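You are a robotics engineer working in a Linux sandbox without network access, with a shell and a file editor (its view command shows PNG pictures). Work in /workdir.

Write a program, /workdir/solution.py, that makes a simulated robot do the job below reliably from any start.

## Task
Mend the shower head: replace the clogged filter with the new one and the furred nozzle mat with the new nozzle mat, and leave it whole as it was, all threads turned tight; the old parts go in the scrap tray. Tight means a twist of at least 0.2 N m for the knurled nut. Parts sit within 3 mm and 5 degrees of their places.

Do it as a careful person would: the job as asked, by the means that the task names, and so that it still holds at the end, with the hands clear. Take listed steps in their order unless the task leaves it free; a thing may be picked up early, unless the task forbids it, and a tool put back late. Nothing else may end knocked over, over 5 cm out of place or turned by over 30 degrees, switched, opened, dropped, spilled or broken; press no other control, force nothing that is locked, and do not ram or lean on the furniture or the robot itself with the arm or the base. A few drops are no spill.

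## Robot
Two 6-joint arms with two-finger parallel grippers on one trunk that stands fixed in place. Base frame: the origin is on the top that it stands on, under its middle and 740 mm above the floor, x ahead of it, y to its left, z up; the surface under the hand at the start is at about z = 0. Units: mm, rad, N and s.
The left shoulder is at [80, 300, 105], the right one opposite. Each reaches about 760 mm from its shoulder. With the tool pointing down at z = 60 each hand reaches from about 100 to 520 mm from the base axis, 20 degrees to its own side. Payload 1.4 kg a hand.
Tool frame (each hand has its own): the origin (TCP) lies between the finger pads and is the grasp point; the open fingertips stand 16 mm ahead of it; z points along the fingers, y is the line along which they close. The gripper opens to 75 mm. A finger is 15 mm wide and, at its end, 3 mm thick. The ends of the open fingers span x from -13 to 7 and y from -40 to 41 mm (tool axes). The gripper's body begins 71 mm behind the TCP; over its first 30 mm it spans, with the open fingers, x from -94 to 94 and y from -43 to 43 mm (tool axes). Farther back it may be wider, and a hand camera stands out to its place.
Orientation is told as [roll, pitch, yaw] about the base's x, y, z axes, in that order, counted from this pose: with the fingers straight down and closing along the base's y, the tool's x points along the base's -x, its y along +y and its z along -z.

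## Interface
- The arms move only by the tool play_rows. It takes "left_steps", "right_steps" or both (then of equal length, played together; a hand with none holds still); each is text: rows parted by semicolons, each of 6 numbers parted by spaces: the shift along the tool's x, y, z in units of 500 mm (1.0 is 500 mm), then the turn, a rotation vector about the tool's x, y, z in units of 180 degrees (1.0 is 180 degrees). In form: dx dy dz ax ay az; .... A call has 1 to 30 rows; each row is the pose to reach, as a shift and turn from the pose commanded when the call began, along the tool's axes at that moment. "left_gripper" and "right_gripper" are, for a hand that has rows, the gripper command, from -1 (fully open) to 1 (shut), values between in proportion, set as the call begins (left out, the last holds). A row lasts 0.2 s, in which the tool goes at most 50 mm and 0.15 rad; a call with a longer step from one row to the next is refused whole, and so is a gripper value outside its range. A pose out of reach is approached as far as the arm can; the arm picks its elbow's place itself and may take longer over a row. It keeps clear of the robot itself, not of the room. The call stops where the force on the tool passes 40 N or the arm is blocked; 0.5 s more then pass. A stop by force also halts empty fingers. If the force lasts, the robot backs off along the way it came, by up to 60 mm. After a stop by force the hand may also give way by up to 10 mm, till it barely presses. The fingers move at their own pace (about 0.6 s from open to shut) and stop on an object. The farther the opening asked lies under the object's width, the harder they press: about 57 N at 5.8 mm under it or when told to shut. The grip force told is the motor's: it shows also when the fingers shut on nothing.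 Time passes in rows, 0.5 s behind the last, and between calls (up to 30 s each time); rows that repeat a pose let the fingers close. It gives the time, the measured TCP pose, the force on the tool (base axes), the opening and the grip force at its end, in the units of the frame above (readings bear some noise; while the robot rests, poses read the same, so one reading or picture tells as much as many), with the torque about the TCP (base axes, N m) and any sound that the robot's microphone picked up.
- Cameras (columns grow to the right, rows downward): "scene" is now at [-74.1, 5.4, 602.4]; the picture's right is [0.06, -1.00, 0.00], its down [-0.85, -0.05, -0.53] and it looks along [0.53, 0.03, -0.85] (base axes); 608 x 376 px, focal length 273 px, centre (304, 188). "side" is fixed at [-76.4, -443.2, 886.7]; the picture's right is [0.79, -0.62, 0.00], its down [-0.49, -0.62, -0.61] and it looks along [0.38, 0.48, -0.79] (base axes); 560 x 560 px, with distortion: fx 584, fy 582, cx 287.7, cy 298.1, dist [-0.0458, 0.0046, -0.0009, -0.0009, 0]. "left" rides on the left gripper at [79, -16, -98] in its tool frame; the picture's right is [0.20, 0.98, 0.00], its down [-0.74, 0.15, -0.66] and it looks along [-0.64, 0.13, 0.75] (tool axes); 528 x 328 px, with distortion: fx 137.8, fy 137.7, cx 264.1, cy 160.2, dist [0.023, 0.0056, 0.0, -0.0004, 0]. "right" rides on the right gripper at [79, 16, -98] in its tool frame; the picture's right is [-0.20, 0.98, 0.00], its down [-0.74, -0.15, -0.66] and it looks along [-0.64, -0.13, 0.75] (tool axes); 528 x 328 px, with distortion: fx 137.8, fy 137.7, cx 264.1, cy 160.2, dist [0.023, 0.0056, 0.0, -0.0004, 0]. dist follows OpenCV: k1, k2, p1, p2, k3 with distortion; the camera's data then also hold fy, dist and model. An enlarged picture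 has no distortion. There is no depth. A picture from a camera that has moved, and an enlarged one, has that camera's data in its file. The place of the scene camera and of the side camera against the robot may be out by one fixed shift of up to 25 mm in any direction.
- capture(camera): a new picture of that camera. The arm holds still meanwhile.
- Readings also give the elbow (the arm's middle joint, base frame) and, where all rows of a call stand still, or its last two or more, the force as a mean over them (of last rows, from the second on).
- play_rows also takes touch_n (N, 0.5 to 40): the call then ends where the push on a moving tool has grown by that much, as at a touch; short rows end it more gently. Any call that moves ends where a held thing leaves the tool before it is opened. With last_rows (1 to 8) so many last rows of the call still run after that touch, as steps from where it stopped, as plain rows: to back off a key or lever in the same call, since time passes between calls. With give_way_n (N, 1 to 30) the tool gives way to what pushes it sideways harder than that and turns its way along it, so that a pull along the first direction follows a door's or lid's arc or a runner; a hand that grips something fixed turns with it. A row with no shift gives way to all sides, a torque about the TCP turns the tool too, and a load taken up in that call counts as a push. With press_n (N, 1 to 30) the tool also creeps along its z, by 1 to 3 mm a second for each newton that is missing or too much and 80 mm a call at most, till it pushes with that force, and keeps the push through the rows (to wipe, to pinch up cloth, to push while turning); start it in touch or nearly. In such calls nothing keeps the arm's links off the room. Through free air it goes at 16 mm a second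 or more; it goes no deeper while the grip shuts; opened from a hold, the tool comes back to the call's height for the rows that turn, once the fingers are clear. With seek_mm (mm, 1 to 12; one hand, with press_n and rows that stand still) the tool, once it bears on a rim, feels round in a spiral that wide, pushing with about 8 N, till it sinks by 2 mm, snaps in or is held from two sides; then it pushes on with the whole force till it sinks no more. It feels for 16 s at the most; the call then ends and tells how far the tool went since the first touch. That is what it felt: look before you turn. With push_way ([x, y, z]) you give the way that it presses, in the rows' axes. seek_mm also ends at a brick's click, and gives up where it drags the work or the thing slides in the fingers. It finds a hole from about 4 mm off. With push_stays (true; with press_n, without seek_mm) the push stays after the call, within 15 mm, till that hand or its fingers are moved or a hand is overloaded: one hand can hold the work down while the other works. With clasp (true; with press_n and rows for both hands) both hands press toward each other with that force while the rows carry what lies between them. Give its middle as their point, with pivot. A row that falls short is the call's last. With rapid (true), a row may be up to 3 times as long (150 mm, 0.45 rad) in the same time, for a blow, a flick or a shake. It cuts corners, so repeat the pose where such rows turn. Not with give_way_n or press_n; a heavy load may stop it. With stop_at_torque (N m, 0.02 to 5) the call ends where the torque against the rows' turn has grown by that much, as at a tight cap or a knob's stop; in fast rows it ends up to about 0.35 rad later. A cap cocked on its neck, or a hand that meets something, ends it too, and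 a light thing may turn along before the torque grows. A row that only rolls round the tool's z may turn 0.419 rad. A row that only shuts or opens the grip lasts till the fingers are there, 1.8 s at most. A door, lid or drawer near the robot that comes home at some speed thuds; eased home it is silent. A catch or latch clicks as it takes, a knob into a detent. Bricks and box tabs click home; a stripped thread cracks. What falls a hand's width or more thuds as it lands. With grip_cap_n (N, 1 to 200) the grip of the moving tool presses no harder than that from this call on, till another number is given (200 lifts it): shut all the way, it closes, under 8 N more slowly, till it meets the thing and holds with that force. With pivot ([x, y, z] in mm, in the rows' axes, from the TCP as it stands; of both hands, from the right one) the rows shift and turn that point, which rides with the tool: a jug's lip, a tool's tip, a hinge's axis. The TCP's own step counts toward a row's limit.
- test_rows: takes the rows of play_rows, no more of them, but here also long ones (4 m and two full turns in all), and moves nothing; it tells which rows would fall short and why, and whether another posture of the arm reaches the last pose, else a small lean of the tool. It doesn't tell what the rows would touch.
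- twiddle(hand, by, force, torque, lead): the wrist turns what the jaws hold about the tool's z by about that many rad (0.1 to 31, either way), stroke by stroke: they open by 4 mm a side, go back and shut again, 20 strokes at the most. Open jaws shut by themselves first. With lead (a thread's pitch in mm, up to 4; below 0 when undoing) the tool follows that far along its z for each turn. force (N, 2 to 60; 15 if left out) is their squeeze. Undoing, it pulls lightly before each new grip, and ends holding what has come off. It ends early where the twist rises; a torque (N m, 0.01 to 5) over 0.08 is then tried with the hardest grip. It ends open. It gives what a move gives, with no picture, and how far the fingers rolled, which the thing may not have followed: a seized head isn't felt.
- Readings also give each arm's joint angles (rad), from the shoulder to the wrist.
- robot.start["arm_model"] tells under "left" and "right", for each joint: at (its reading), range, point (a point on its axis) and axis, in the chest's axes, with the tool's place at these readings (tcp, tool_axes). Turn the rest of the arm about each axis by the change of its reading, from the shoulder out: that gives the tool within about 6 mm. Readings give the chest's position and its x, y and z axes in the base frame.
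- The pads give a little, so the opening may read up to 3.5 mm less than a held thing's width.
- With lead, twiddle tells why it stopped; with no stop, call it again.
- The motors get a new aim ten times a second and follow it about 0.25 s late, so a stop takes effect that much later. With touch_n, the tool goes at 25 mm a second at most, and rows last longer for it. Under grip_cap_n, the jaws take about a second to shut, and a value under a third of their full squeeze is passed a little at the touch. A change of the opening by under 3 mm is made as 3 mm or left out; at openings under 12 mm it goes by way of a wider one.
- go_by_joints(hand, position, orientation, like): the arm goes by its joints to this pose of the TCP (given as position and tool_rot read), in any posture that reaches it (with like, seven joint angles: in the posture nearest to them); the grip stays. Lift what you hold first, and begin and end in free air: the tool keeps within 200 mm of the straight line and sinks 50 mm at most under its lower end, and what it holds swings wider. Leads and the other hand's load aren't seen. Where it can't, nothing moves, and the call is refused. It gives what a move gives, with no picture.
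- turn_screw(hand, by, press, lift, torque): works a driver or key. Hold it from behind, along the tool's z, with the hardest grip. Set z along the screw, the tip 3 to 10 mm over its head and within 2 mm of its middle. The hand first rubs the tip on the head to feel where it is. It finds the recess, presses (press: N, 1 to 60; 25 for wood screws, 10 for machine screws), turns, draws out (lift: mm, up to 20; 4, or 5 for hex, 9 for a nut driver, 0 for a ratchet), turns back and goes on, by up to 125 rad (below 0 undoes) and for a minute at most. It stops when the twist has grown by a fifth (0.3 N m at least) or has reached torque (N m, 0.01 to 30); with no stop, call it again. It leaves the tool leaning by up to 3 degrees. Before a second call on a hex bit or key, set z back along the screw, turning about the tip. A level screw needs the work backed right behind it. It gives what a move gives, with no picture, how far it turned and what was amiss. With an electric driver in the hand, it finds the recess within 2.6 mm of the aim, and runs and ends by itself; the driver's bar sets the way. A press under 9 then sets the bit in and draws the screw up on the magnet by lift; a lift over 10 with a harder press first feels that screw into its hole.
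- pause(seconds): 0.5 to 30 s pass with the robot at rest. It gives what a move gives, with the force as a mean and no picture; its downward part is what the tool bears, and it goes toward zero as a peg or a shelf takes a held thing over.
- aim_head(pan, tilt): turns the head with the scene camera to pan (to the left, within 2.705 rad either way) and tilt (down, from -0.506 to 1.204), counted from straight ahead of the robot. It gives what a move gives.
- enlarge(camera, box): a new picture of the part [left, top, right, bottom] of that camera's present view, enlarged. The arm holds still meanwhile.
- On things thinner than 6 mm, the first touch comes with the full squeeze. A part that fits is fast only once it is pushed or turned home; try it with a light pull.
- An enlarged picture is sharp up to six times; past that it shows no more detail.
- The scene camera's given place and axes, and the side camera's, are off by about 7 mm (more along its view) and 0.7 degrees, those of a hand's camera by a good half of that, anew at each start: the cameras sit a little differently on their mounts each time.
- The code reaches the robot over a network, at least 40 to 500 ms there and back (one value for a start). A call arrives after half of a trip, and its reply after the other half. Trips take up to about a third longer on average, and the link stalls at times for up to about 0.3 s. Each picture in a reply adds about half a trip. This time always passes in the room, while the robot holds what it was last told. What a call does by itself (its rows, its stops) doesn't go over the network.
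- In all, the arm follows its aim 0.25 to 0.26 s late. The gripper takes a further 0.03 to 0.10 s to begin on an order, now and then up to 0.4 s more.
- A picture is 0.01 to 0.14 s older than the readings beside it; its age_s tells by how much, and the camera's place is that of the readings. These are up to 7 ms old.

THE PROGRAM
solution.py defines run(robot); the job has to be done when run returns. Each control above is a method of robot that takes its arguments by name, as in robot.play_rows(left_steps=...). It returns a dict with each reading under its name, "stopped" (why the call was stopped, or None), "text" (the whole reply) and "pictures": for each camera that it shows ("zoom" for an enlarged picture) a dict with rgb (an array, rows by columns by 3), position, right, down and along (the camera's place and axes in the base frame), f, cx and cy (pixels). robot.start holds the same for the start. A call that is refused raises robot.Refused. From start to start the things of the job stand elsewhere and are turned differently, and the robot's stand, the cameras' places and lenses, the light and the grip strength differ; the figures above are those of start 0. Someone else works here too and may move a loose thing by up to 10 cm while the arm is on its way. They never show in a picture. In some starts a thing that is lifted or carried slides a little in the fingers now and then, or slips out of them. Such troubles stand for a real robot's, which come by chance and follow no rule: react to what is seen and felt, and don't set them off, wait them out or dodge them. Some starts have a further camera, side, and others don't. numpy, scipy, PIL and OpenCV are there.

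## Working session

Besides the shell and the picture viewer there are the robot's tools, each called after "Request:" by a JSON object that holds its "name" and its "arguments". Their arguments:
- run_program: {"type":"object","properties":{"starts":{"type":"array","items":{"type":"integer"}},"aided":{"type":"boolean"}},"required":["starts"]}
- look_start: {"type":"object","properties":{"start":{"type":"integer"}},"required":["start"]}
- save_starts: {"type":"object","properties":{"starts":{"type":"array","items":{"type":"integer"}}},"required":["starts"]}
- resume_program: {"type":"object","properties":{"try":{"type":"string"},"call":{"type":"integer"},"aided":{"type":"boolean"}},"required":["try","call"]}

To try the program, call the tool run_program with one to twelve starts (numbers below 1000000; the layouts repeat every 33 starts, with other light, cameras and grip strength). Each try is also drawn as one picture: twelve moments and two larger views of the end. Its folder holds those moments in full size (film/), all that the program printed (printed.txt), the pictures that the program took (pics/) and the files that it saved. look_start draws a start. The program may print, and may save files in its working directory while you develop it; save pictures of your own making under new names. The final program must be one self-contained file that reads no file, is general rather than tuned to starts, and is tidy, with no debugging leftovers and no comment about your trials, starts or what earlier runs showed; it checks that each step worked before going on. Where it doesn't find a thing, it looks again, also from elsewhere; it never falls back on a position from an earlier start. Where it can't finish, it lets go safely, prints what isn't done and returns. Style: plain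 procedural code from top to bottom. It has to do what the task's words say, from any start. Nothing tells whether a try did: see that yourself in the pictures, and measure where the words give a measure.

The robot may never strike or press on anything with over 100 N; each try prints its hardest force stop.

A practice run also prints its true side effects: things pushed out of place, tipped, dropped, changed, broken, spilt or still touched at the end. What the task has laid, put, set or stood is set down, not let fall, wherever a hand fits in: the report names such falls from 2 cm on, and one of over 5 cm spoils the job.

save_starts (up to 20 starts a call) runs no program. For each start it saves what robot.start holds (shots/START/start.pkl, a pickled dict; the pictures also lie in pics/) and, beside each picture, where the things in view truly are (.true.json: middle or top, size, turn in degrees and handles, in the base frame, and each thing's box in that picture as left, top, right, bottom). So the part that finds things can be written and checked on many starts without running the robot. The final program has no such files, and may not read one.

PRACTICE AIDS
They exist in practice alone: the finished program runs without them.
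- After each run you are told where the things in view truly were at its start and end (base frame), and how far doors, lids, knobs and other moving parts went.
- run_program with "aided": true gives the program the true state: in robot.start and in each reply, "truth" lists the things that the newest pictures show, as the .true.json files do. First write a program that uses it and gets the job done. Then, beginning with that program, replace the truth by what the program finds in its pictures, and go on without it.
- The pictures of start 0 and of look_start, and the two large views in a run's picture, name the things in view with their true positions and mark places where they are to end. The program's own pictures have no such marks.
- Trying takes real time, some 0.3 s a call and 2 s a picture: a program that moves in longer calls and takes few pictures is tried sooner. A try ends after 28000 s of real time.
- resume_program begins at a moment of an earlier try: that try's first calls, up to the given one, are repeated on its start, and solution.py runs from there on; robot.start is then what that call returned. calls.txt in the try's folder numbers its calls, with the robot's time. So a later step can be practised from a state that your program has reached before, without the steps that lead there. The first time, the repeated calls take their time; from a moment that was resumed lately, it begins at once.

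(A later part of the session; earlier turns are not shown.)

View /workdir/pics/all0.png

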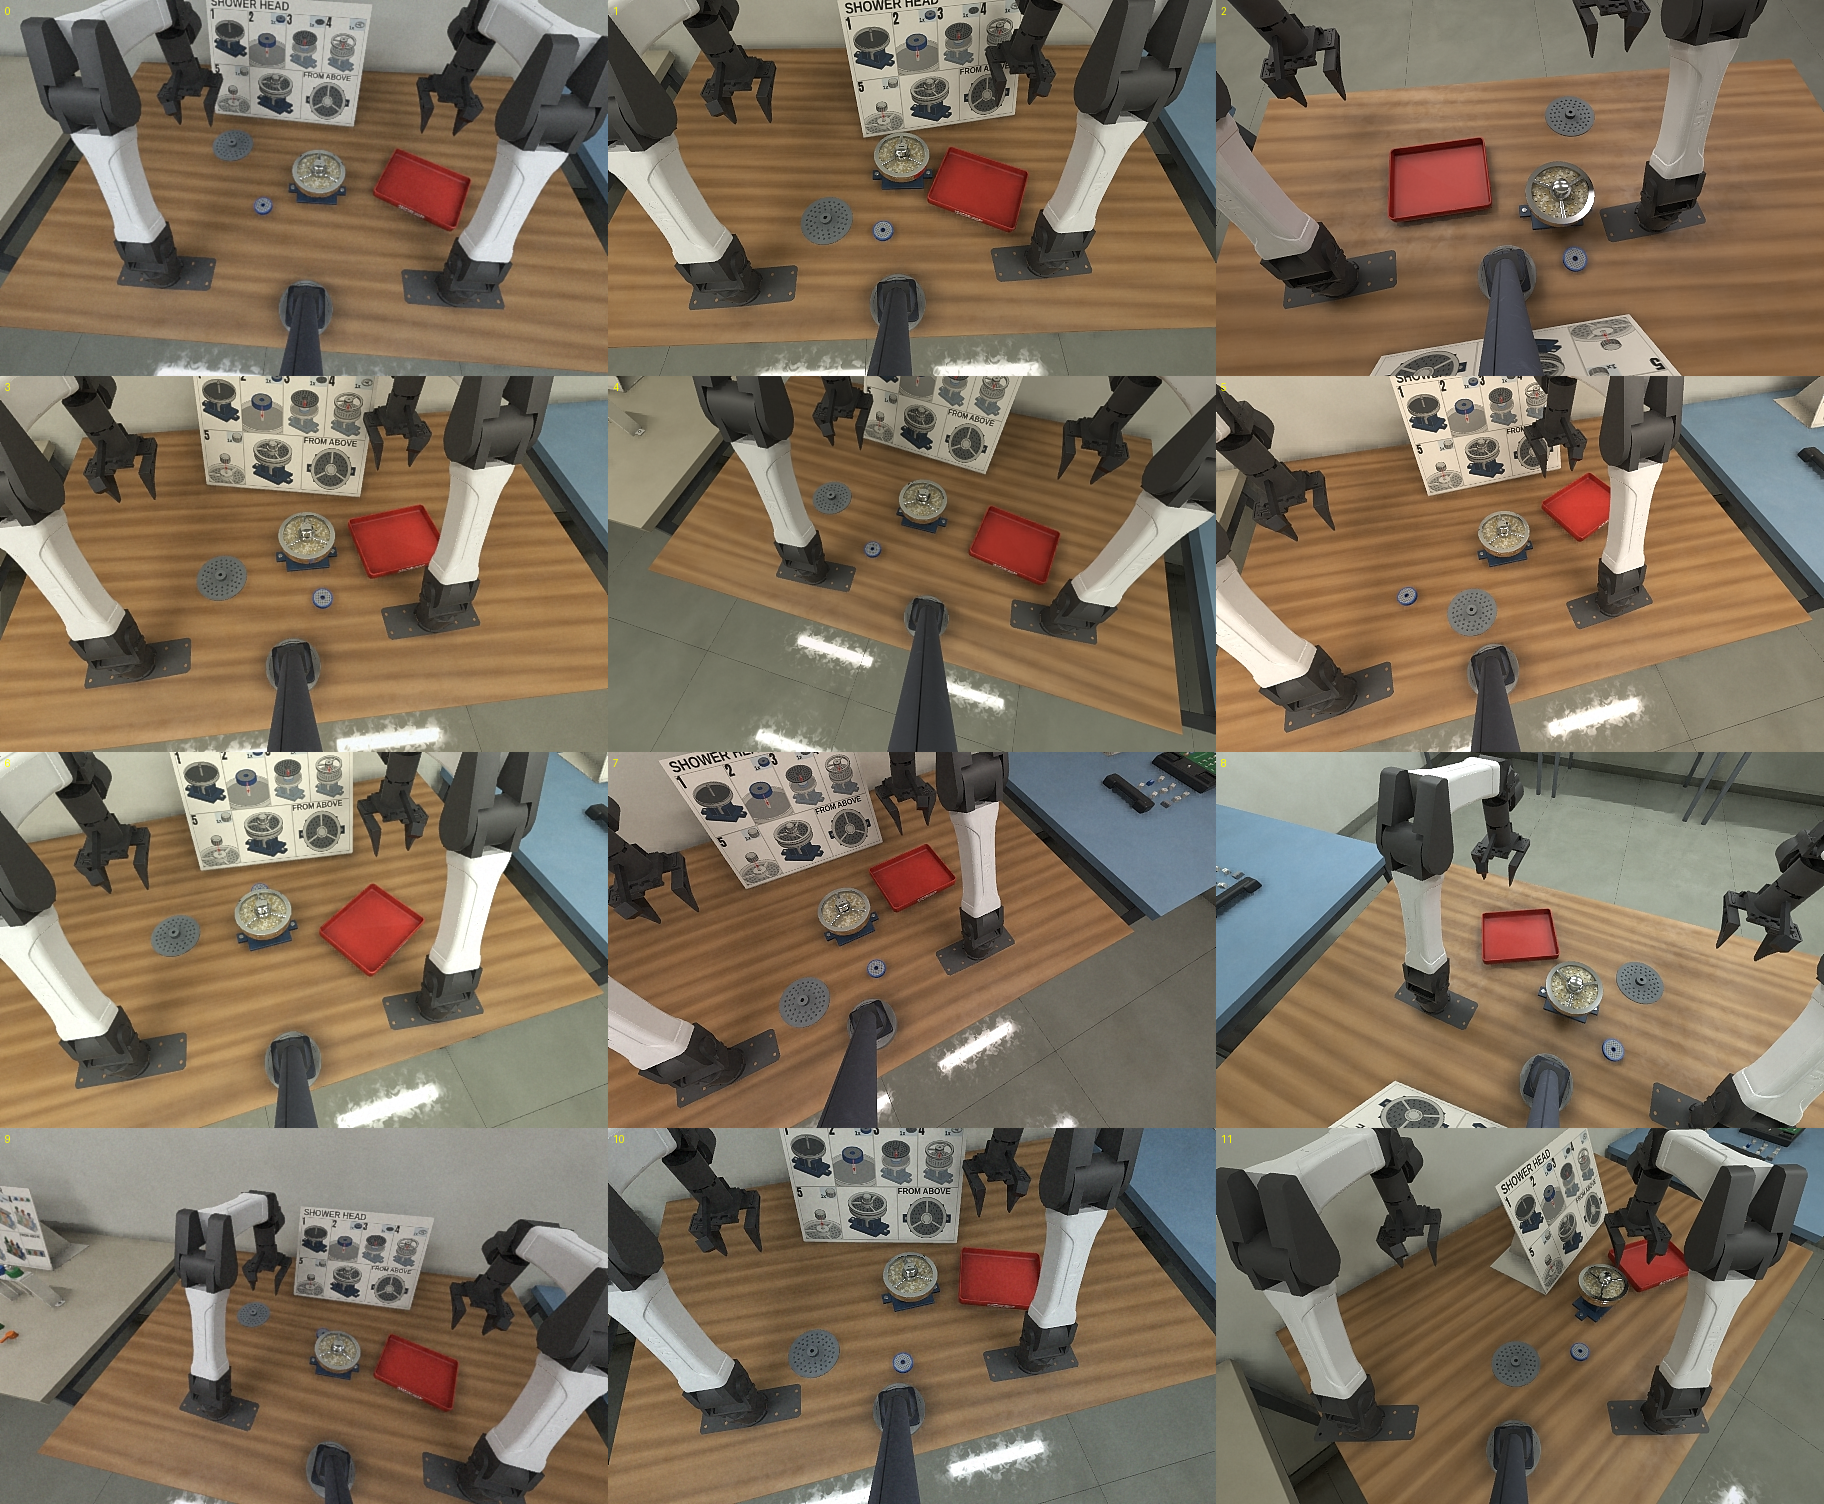

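View /workdir/pics/all1.png

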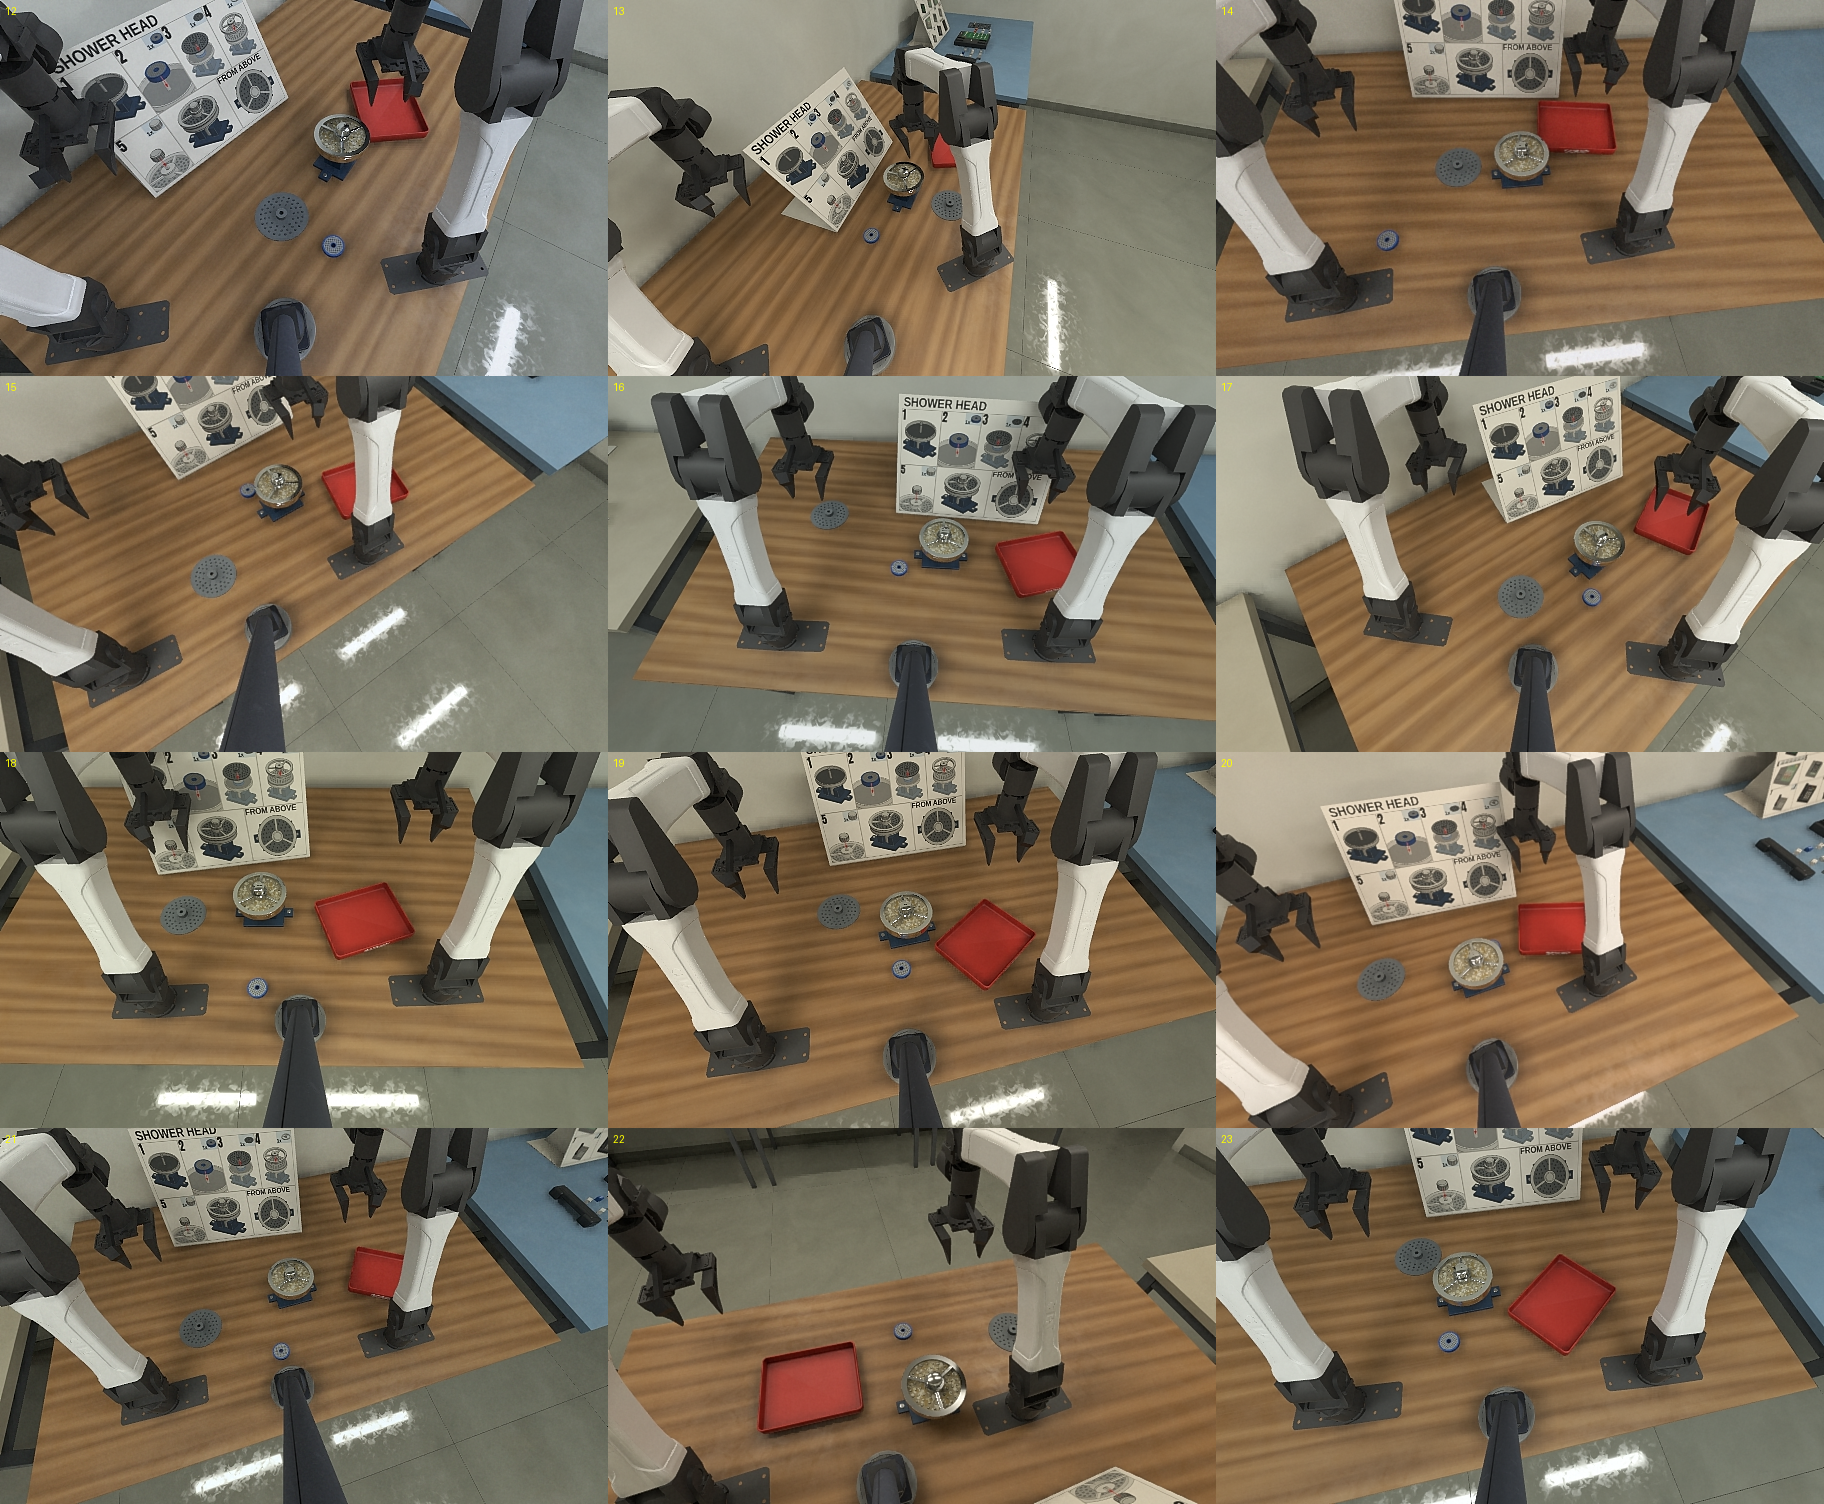

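View /workdir/pics/all2.png

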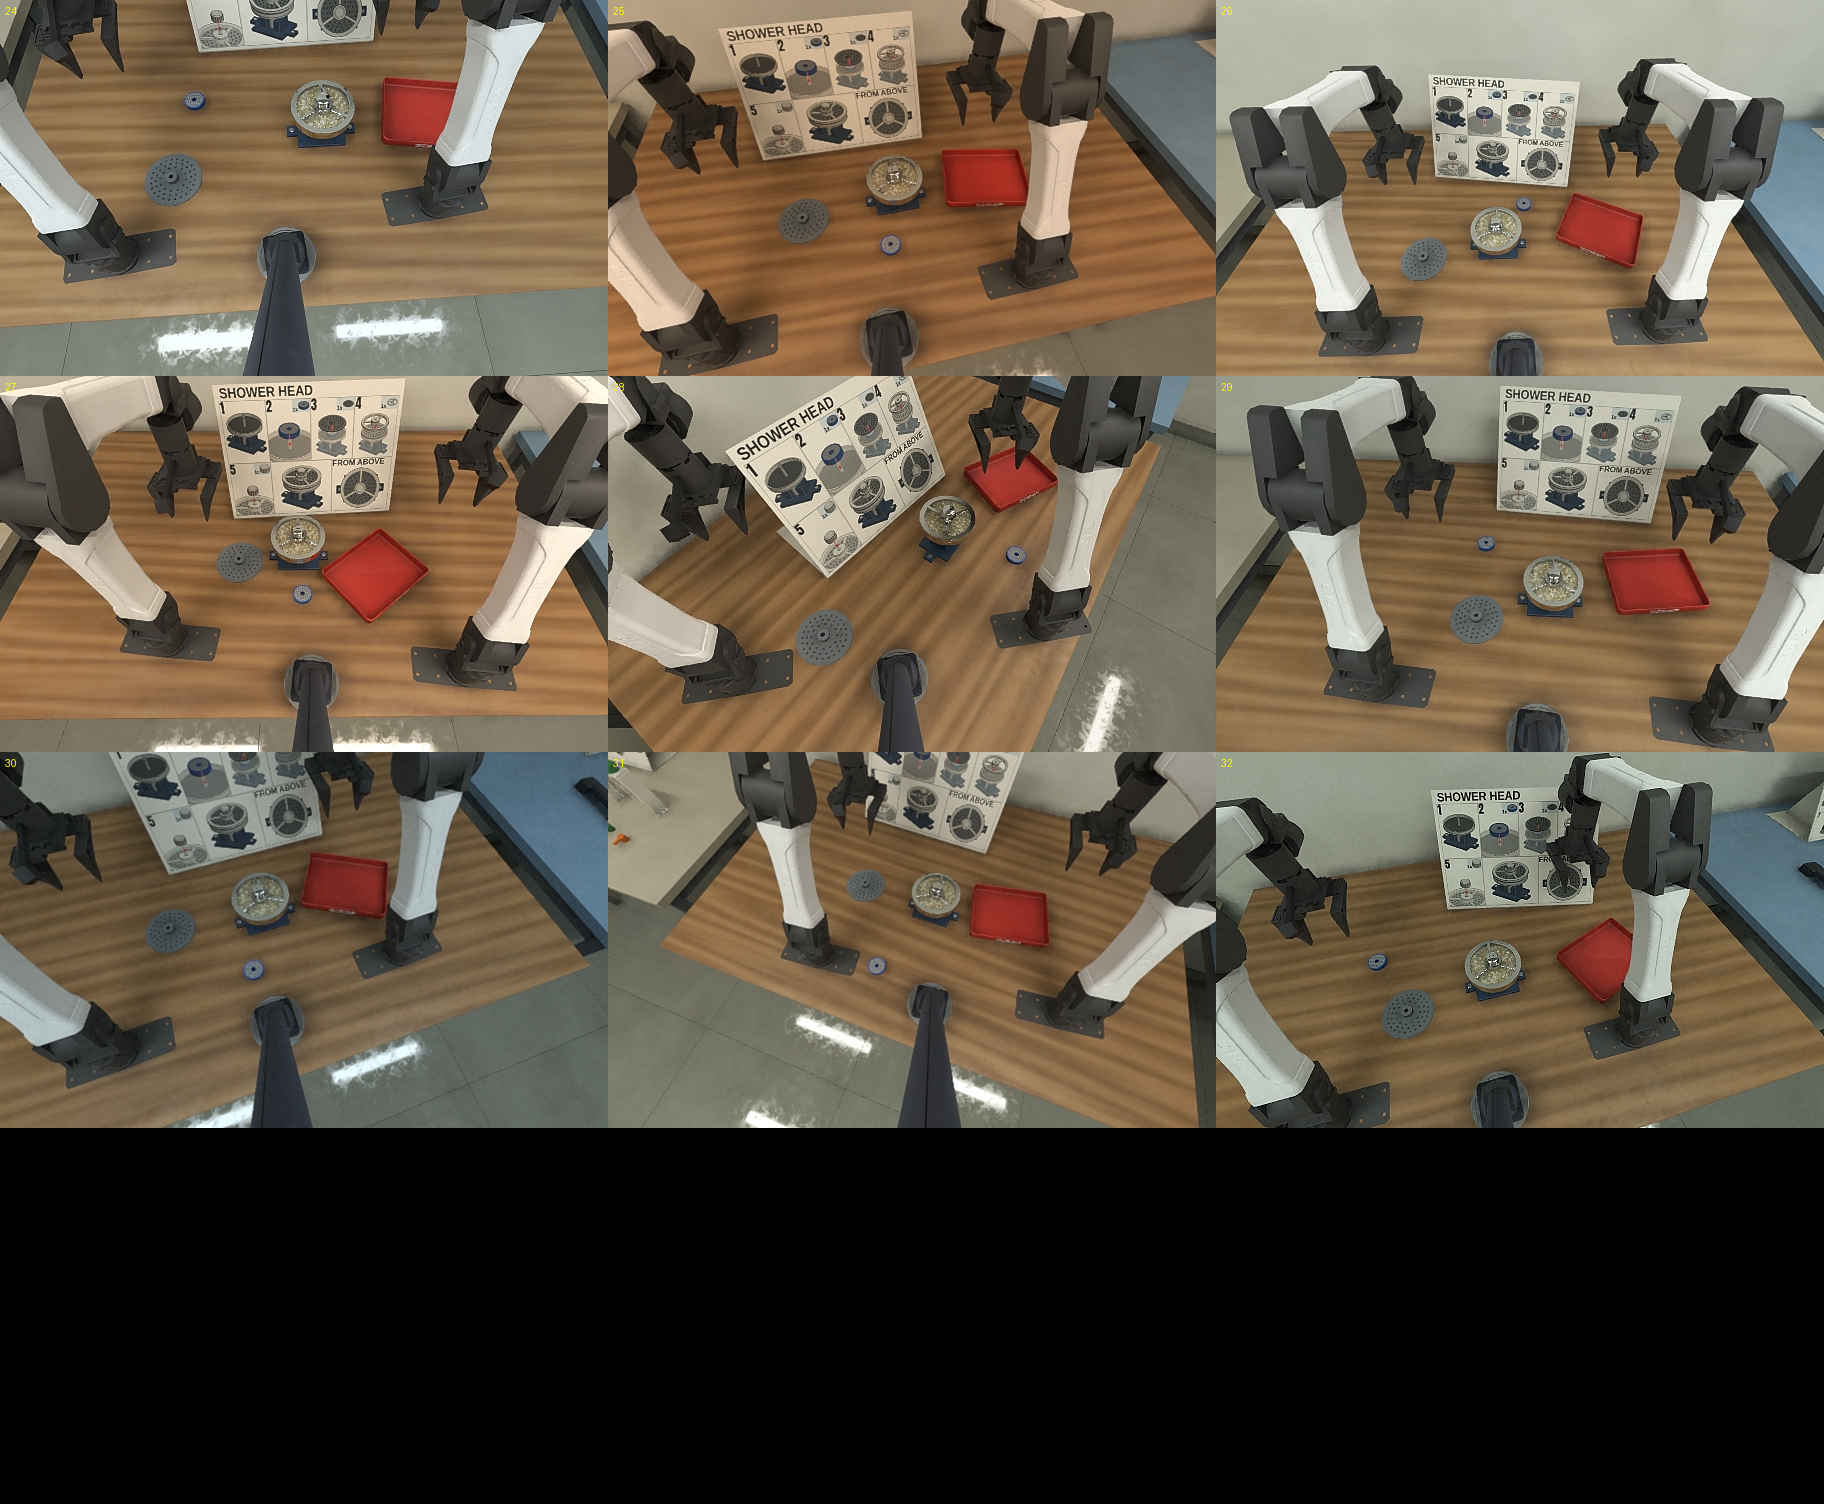

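```bash
mkdir -p /workdir/dev; cd /workdir/dev; cat > kin.py <<'EOF'
import numpy as np, pickle
from scipy.spatial.transform import Rotation as Rot
R0=np.diag([-1.,1,-1])
def rot(v): return Rot.from_rotvec(v).as_matrix()
def rpy(a): return Rot.from_euler('xyz',a).as_matrix()@R0
def fk(m,q,chest=np.array([0,0,105.])):
    R=np.eye(3); t=np.zeros(3); ax=[]; pt=[]
    for i in range(7):
        a=np.array(m['axis'][i]); p=np.array(m['point'][i])
        ax.append(R@a); pt.append(R@p+t+chest)
        if i==2: continue
        Ri=rot(a/np.linalg.norm(a)*(q[i]-m['at'][i]))
        t=t+R@(p-Ri@p); R=R@Ri
    return R@np.array(m['tcp'])+t+chest, R@np.array(m['tool_axes']).T, np.array(ax), np.array(pt)
def ik(m,p,R,q=None):
    q=np.array(m['at'] if q is None else q,float)
    for it in range(60):
        P,Q,ax,pt=fk(m,q)
        e=np.r_[p-P,200*Rot.from_matrix(R@Q.T).as_rotvec()]
        if np.abs(e).max()<0.01: break
        J=np.r_[np.cross(ax,P-pt).T,200*ax.T]
        d=np.linalg.solve(J.T@J+25*np.eye(7),J.T@e)
        q=q+d*min(1,0.4/np.abs(d).max())
    return q,np.abs(e).max()
if __name__=='__main__':
    s=pickle.load(open('../shots/0/start.pkl','rb')); m=s['arm_model']['right']
    np.set_printoptions(precision=3,suppress=True,linewidth=160)
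    lo,hi=np.array(m['range']).T
    for yaw in (0,45,90,110):
      print('yaw',yaw)
      for r in (150,200,250,300,340,360,380,400,420,450,480,500,520):
        zs=[]
        for z in range(0,220,5):
            q,e=ik(m,np.array([60+r,-300,z]),rpy([0,0,np.radians(yaw)]))
            if e<0.1 and (q>=lo-1e-3).all() and (q<=hi+1e-3).all(): zs.append(z)
        print('  ',r,(min(zs),max(zs)) if zs else None,end=';')
      print()
    import json,glob
    for s in range(33):
        th={}
        for f in glob.glob(f'../shots/{s}/pics/*.true.json'):
            for t in json.load(open(f))['things']:
                if 'centre' in t: th[t['name']]=t
        print(s,*[f"{n[:10]}: L{np.hypot(th[n]['centre'][0]-60,th[n]['centre'][1]-300):.0f} R{np.hypot(th[n]['centre'][0]-60,th[n]['centre'][1]+300):.0f} |" for n in ('knurled nut','new filter','new nozzle mat','scrap tray')], 'filter-head',round(np.hypot(*(np.array(th['new filter']['centre'])-th['knurled nut']['centre'])[:2])), 'mat-head',round(np.hypot(*(np.array(th['new nozzle mat']['centre'])-th['knurled nut']['centre'])[:2])))
EOF
python3 kin.py
```

```text
yaw 0
   150 (0, 170);   200 (0, 175);   250 (0, 175);   300 (0, 165);   340 (0, 150);   360 (0, 140);   380 (0, 125);   400 (0, 110);   420 (0, 90);   450 (0, 50);   480 None;   500 None;   520 None;
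yaw 45
   150 (0, 165);   200 (0, 175);   250 (0, 175);   300 (0, 170);   340 (0, 155);   360 (0, 145);   380 (0, 135);   400 (0, 120);   420 (0, 100);   450 (0, 65);   480 (0, 10);   500 None;   520 None;
yaw 90
   150 (0, 155);   200 (0, 170);   250 (0, 180);   300 (0, 175);   340 (0, 165);   360 (0, 160);   380 (0, 150);   400 (0, 140);   420 (0, 125);   450 (0, 100);   480 (0, 65);   500 (0, 35);   520 None;
yaw 110
   150 (0, 145);   200 (0, 165);   250 (0, 175);   300 (0, 175);   340 (0, 170);   360 (0, 165);   380 (0, 160);   400 (0, 150);   420 (0, 140);   450 (0, 115);   480 (0, 85);   500 (0, 60);   520 (0, 25);
0 knurled nu: L384 R363 | new filter: L249 R449 | new nozzle: L365 R639 | scrap tray: L622 R241 | filter-head 140 mat-head 277
1 knurled nu: L403 R357 | new filter: L292 R336 | new nozzle: L201 R466 | scrap tray: L533 R203 | filter-head 150 mat-head 204
2 knurled nu: L419 R191 | new filter: L430 R181 | new nozzle: L573 R286 | scrap tray: L256 R434 | filter-head 106 mat-head 235
3 knurled nu: L412 R303 | new filter: L389 R231 | new nozzle: L231 R465 | scrap tray: L616 R193 | filter-head 117 mat-head 203
4 knurled nu: L321 R424 | new filter: L157 R481 | new nozzle: L233 R676 | scrap tray: L526 R211 | filter-head 167 mat-head 272
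5 knurled nu: L464 R289 | new filter: L227 R478 | new nozzle: L300 R323 | scrap tray: L728 R293 | filter-head 262 mat-head 181
6 knurled nu: L370 R395 | new filter: L456 R484 | new nozzle: L276 R594 | scrap tray: L564 R214 | filter-head 125 mat-head 217
7 knurled nu: L394 R324 | new filter: L359 R253 | new nozzle: L187 R427 | scrap tray: L614 R270 | filter-head 139 mat-head 214
8 knurled nu: L316 R335 | new filter: L415 R198 | new nozzle: L502 R292 | scrap tray: L270 R551 | filter-head 139 mat-head 190
9 knurled nu: L330 R390 | new filter: L361 R487 | new nozzle: L319 R716 | scrap tray: L546 R263 | filter-head 109 mat-head 328
10 knurled nu: L426 R314 | new filter: L324 R281 | new nozzle: L163 R481 | scrap tray: L631 R211 | filter-head 178 mat-head 265
11 knurled nu: L600 R306 | new filter: L483 R206 | new nozzle: L331 R320 | scrap tray: L831 R449 | filter-head 159 mat-head 274
12 knurled nu: L561 R312 | new filter: L424 R199 | new nozzle: L366 R318 | scrap tray: L764 R416 | filter-head 220 mat-head 198
13 knurled nu: L591 R299 | new filter: L418 R291 | new nozzle: L658 R193 | scrap tray: L870 R448 | filter-head 175 mat-head 148
14 knurled nu: L455 R289 | new filter: L129 R520 | new nozzle: L361 R432 | scrap tray: L655 R323 | filter-head 335 mat-head 157
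15 knurled nu: L528 R271 | new filter: L516 R375 | new nozzle: L260 R392 | scrap tray: L725 R204 | filter-head 105 mat-head 268
16 knurled nu: L429 R330 | new filter: L313 R393 | new nozzle: L366 R676 | scrap tray: L663 R214 | filter-head 118 mat-head 359
17 knurled nu: L487 R299 | new filter: L443 R218 | new nozzle: L274 R366 | scrap tray: L767 R409 | filter-head 112 mat-head 216
18 knurled nu: L306 R437 | new filter: L209 R392 | new nozzle: L219 R626 | scrap tray: L495 R226 | filter-head 196 mat-head 205
19 knurled nu: L413 R355 | new filter: L337 R321 | new nozzle: L370 R547 | scrap tray: L548 R191 | filter-head 107 mat-head 196
20 knurled nu: L380 R286 | new filter: L460 R282 | new nozzle: L281 R534 | scrap tray: L616 R185 | filter-head 88 mat-head 249
21 knurled nu: L418 R313 | new filter: L297 R309 | new nozzle: L192 R531 | scrap tray: L674 R195 | filter-head 179 mat-head 271
22 knurled nu: L428 R189 | new filter: L479 R306 | new nozzle: L688 R180 | scrap tray: L253 R441 | filter-head 177 mat-head 264
23 knurled nu: L320 R419 | new filter: L221 R420 | new nozzle: L364 R591 | scrap tray: L478 R228 | filter-head 116 mat-head 178
24 knurled nu: L455 R272 | new filter: L350 R549 | new nozzle: L168 R519 | scrap tray: L674 R195 | filter-head 286 mat-head 318
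25 knurled nu: L440 R331 | new filter: L356 R291 | new nozzle: L273 R500 | scrap tray: L640 R242 | filter-head 122 mat-head 216
26 knurled nu: L327 R395 | new filter: L464 R422 | new nozzle: L184 R554 | scrap tray: L583 R244 | filter-head 144 mat-head 190
27 knurled nu: L337 R423 | new filter: L295 R358 | new nozzle: L227 R536 | scrap tray: L472 R260 | filter-head 105 mat-head 145
28 knurled nu: L509 R280 | new filter: L625 R163 | new nozzle: L168 R442 | scrap tray: L774 R401 | filter-head 170 mat-head 345
29 knurled nu: L374 R362 | new filter: L381 R584 | new nozzle: L216 R471 | scrap tray: L610 R296 | filter-head 222 mat-head 165
30 knurled nu: L396 R316 | new filter: L292 R323 | new nozzle: L262 R523 | scrap tray: L595 R205 | filter-head 137 mat-head 221
31 knurled nu: L325 R398 | new filter: L152 R448 | new nozzle: L239 R603 | scrap tray: L513 R270 | filter-head 221 mat-head 214
32 knurled nu: L393 R320 | new filter: L324 R618 | new nozzle: L215 R491 | scrap tray: L648 R181 | filter-head 302 mat-head 207
```

```bash
cd /workdir
cat > dev/lib.py <<'EOF'
import numpy as np, pickle, sys
from scipy.spatial.transform import Rotation as Rot
np.set_printoptions(precision=2,suppress=True,linewidth=170)
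R0=np.diag([-1.,1,-1])
def rot(v): return Rot.from_rotvec(v).as_matrix()
def rv(R): return Rot.from_matrix(R).as_rotvec()
def rpy(a): return Rot.from_euler('xyz',a).as_matrix()@R0
class Bot:
    def __init__(s,robot):
        s.r=robot; s.last=dict(robot.start); s.log=[('start',{},s.strip(robot.start))]; s.n=0
    def strip(s,r):
        d={k:v for k,v in r.items() if k!='pictures'}
        d['pictures']={c:{k:v for k,v in p.items() if k!='rgb'} for c,p in r.get('pictures',{}).items()}
        return d
    def call(s,name,**k):
        s.n+=1
        try: r=getattr(s.r,name)(**k)
        except s.r.Refused as e:
            print(s.n,'REFUSED',name,e); return None
        s.last.update(r); s.log.append((name,k,s.strip(r)))
        pickle.dump(s.log,open('log.pkl','wb'))
        return r
    def pose(s,h): return np.array(s.last[h+'_position']),rpy(s.last[h+'_tool_rot'])
    def show(s,h,tag=''):
        L=s.last
        print(s.n,tag,'t',L['t'],'p',L[h+'_position'],'r',np.degrees(L[h+'_tool_rot']),'F',L[h+'_force'],'T',L[h+'_ft_torque'],'o',L[h+'_opening'],L[h+'_grip_force'],'q',L[h+'_joint angles'],L['stopped'] or '',flush=True)
    def rel(s,h,dp=(0,0,0),dw=(0,0,0),step=25,astep=0.1,hold=1,grip=None,**k):
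        p,R=s.pose(h); d=R.T@np.array(dp,float); w=R.T@np.array(dw,float)
        n=int(max(1,np.ceil(np.linalg.norm(d)/step),np.ceil(np.linalg.norm(w)/astep)))
        assert n+hold<=30
        rows=[np.r_[d/500,w/np.pi]*min(1,(i+1)/n) for i in range(n+hold)]
        k[h+'_steps']=';'.join(' '.join('%.6f'%x for x in r) for r in rows)
        if grip is not None: k[h+'_gripper']=grip
        return s.call('play_rows',**k)
    def to(s,h,P,Q,**k):
        p,R=s.pose(h)
        return s.rel(h,np.array(P)-p,rv(Q@R.T),**k)
    def zoom(s,cam,box): return s.call('enlarge',camera=cam,box=[int(x) for x in box])
EOF
cat > solution.py <<'EOF'
import sys; sys.path.insert(0,'/workdir/dev')
from lib import *
def run(robot):
    b=Bot(robot); h='right'
    r=b.rel(h,(0,0,0)); print(r['text']); print(list(r['pictures']), [k for k in r])
    b.show(h,'still')
    for i in range(2):
        b.to(h,(380,-250,150),rpy([0,0,0])); b.show(h,'up')
    Q=rpy([0,0,np.radians(-20)])
    for i in range(4):
        b.to(h,(283,-13,155),Q); b.show(h,'over')
    b.zoom(h,[164,20,364,144])
    b.zoom(h,[184,80,344,180])
    b.zoom('scene',[250,60,400,215])
    b.zoom('side',[200,150,420,390])
    for d in ((1,0,0),)*5+((-1,0,0),)*8+((0,1,0),)*5+((0,0,-1),)*6+((0,0,1),)*8:
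        b.rel(h,d); b.show(h,str(d))
    r=b.call('test_rows',right_steps='0 0 -0.1 0 0 0; 0 0 -0.2 0 0 0'); print(r['text'])
EOF
```

```text
(no output)
```

Request:
{"name": "run_program", "arguments": {"starts": [0], "aided": true}}

```text
start 0: the program ran to its end; ended at 49 s after 44 calls; force stops 0; side effects: none; picture: runs/004_start0/film.png
truly, at the start (base frame, mm): new filter middle [228.0, 116.0, 5.0], turned 20.0 degrees; new nozzle mat middle [418.0, 229.0, 8.0], turned -94.0 degrees; face frame middle [283.0, -13.0, 89.0], turned -90.0 degrees; knurled nut middle [283.0, -13.0, 105.0], turned -90.0 degrees; furred nozzle mat middle [283.0, -13.0, 85.0], turned -90.0 degrees; scrap tray top [300.0, -274.0, 4.0], turned -117.0 degrees; scrap tray middle [300.0, -274.0, 13.0], turned -117.0 degrees; shower head leaflet middle [619.0, 89.0, 133.0], turned -94.0 degrees
truly, at the end (base frame, mm): new filter middle [228.0, 116.0, 5.0], turned 20.0 degrees; new nozzle mat middle [418.0, 229.0, 8.0], turned -94.0 degrees; face frame middle [283.0, -13.0, 89.0], turned -90.0 degrees; knurled nut middle [283.0, -13.0, 105.0], turned -90.0 degrees; furred nozzle mat middle [283.0, -13.0, 85.0], turned -90.0 degrees; scrap tray top [300.0, -274.0, 4.0], turned -117.0 degrees; shower head leaflet middle [619.0, 89.0, 133.0], turned -94.0 degrees; scrap tray middle [300.0, -274.0, 13.0], turned -117.0 degrees
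175, 1.531, 1.571, 1.155] 
31 (0, 0, -1) t 34.7 p [280.7, -11.3, 152.1] r [ -0.34   0.17 -20.  ] F [-1.3, -1.5, -0.1] T [-0.03, 0.02, 0.02] o 75.0 0.2 q [0.806, 0.442, 0.0, 1.175, 1.531, 1.571, 1.155] 
32 (0, 0, -1) t 35.8 p [280.9, -10.7, 151.5] r [ -0.34   0.17 -20.  ] F [-0.9, -1.6, -0.2] T [-0.03, 0.02, 0.04] o 75.0 0.0 q [0.806, 0.443, 0.0, 1.175, 1.529, 1.571, 1.155] 
33 (0, 0, -1) t 37.0 p [281.3, -9.6, 150.9] r [ -0.57   0.4  -20.  ] F [-4.3, -4.9, -3.1] T [0.0, -0.05, 0.0] o 75.0 0.1 q [0.808, 0.454, 0.0, 1.164, 1.536, 1.569, 1.157] 
34 (0, 0, -1) t 38.1 p [281.8, -9.3, 150.3] r [ -0.52   0.29 -20.  ] F [-0.8, -0.6, -0.6] T [-0.05, -0.01, 0.01] o 75.0 0.0 q [0.808, 0.454, 0.0, 1.166, 1.532, 1.569, 1.157] 
35 (0, 0, -1) t 39.3 p [281.8, -9.4, 149.8] r [ -0.52   0.29 -20.  ] F [0.9, 0.4, 0.7] T [-0.01, -0.01, 0.02] o 75.0 0.0 q [0.808, 0.454, 0.0, 1.168, 1.531, 1.569, 1.157] 
36 (0, 0, 1) t 40.4 p [281.3, -9.2, 149.8] r [ -0.52   0.29 -20.  ] F [-0.1, 0.0, 0.1] T [0.0, 0.02, -0.01] o 75.0 0.1 q [0.808, 0.454, 0.0, 1.168, 1.531, 1.569, 1.157] 
37 (0, 0, 1) t 41.6 p [282.1, -9.0, 151.5] r [ -0.29   0.23 -20.  ] F [2.5, 3.5, 2.0] T [0.02, -0.04, -0.03] o 75.0 0.0 q [0.808, 0.454, 0.0, 1.161, 1.534, 1.569, 1.157] 
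38 (0, 0, 1) t 42.7 p [282.0, -8.1, 151.5] r [ -0.23   0.17 -19.88] F [-0.3, -0.9, -0.3] T [0.01, -0.02, 0.02] o 75.0 0.0 q [0.81, 0.454, 0.0, 1.159, 1.532, 1.569, 1.157] 
39 (0, 0, 1) t 43.9 p [281.6, -7.9, 151.8] r [ -0.29   0.17 -19.88] F [-0.6, -1.0, -1.0] T [0.01, -0.05, 0.0] o 75.0 0.0 q [0.812, 0.456, 0.0, 1.159, 1.534, 1.569, 1.159] 
40 (0, 0, 1) t 45.0 p [281.7, -8.0, 151.9] r [ -0.23   0.17 -19.88] F [0.2, -0.1, -1.5] T [0.01, -0.04, 0.02] o 75.0 0.0 q [0.81, 0.454, 0.0, 1.159, 1.534, 1.569, 1.159] 
41 (0, 0, 1) t 46.2 p [281.3, -8.3, 151.5] r [ -0.11   0.29 -20.  ] F [0.6, 1.0, 1.2] T [0.0, 0.0, 0.02] o 75.0 0.1 q [0.81, 0.452, 0.0, 1.164, 1.531, 1.566, 1.159] 
42 (0, 0, 1) t 47.3 p [281.4, -8.2, 151.4] r [ -0.11   0.29 -20.  ] F [0.9, 1.3, 0.7] T [0.0, 0.0, 0.0] o 75.0 0.0 q [0.81, 0.452, 0.0, 1.164, 1.529, 1.566, 1.159] 
43 (0, 0, 1) t 48.3 p [281.4, -8.2, 151.4] r [ -0.11   0.29 -20.  ] F [0.8, 2.1, 0.4] T [0.04, -0.01, -0.01] o 75.0 0.1 q [0.81, 0.452, 0.0, 1.164, 1.529, 1.566, 1.159] 
right hand would fall short: row 1, 2 (row 1: joint 4 at its end (1 is at the shoulder); short by 49.0 mm and 0.0 rad; no clear posture reaches the last pose from here; it does with the tool turned by [0.489, -0.175, 0.0] rad about the base axes)
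```

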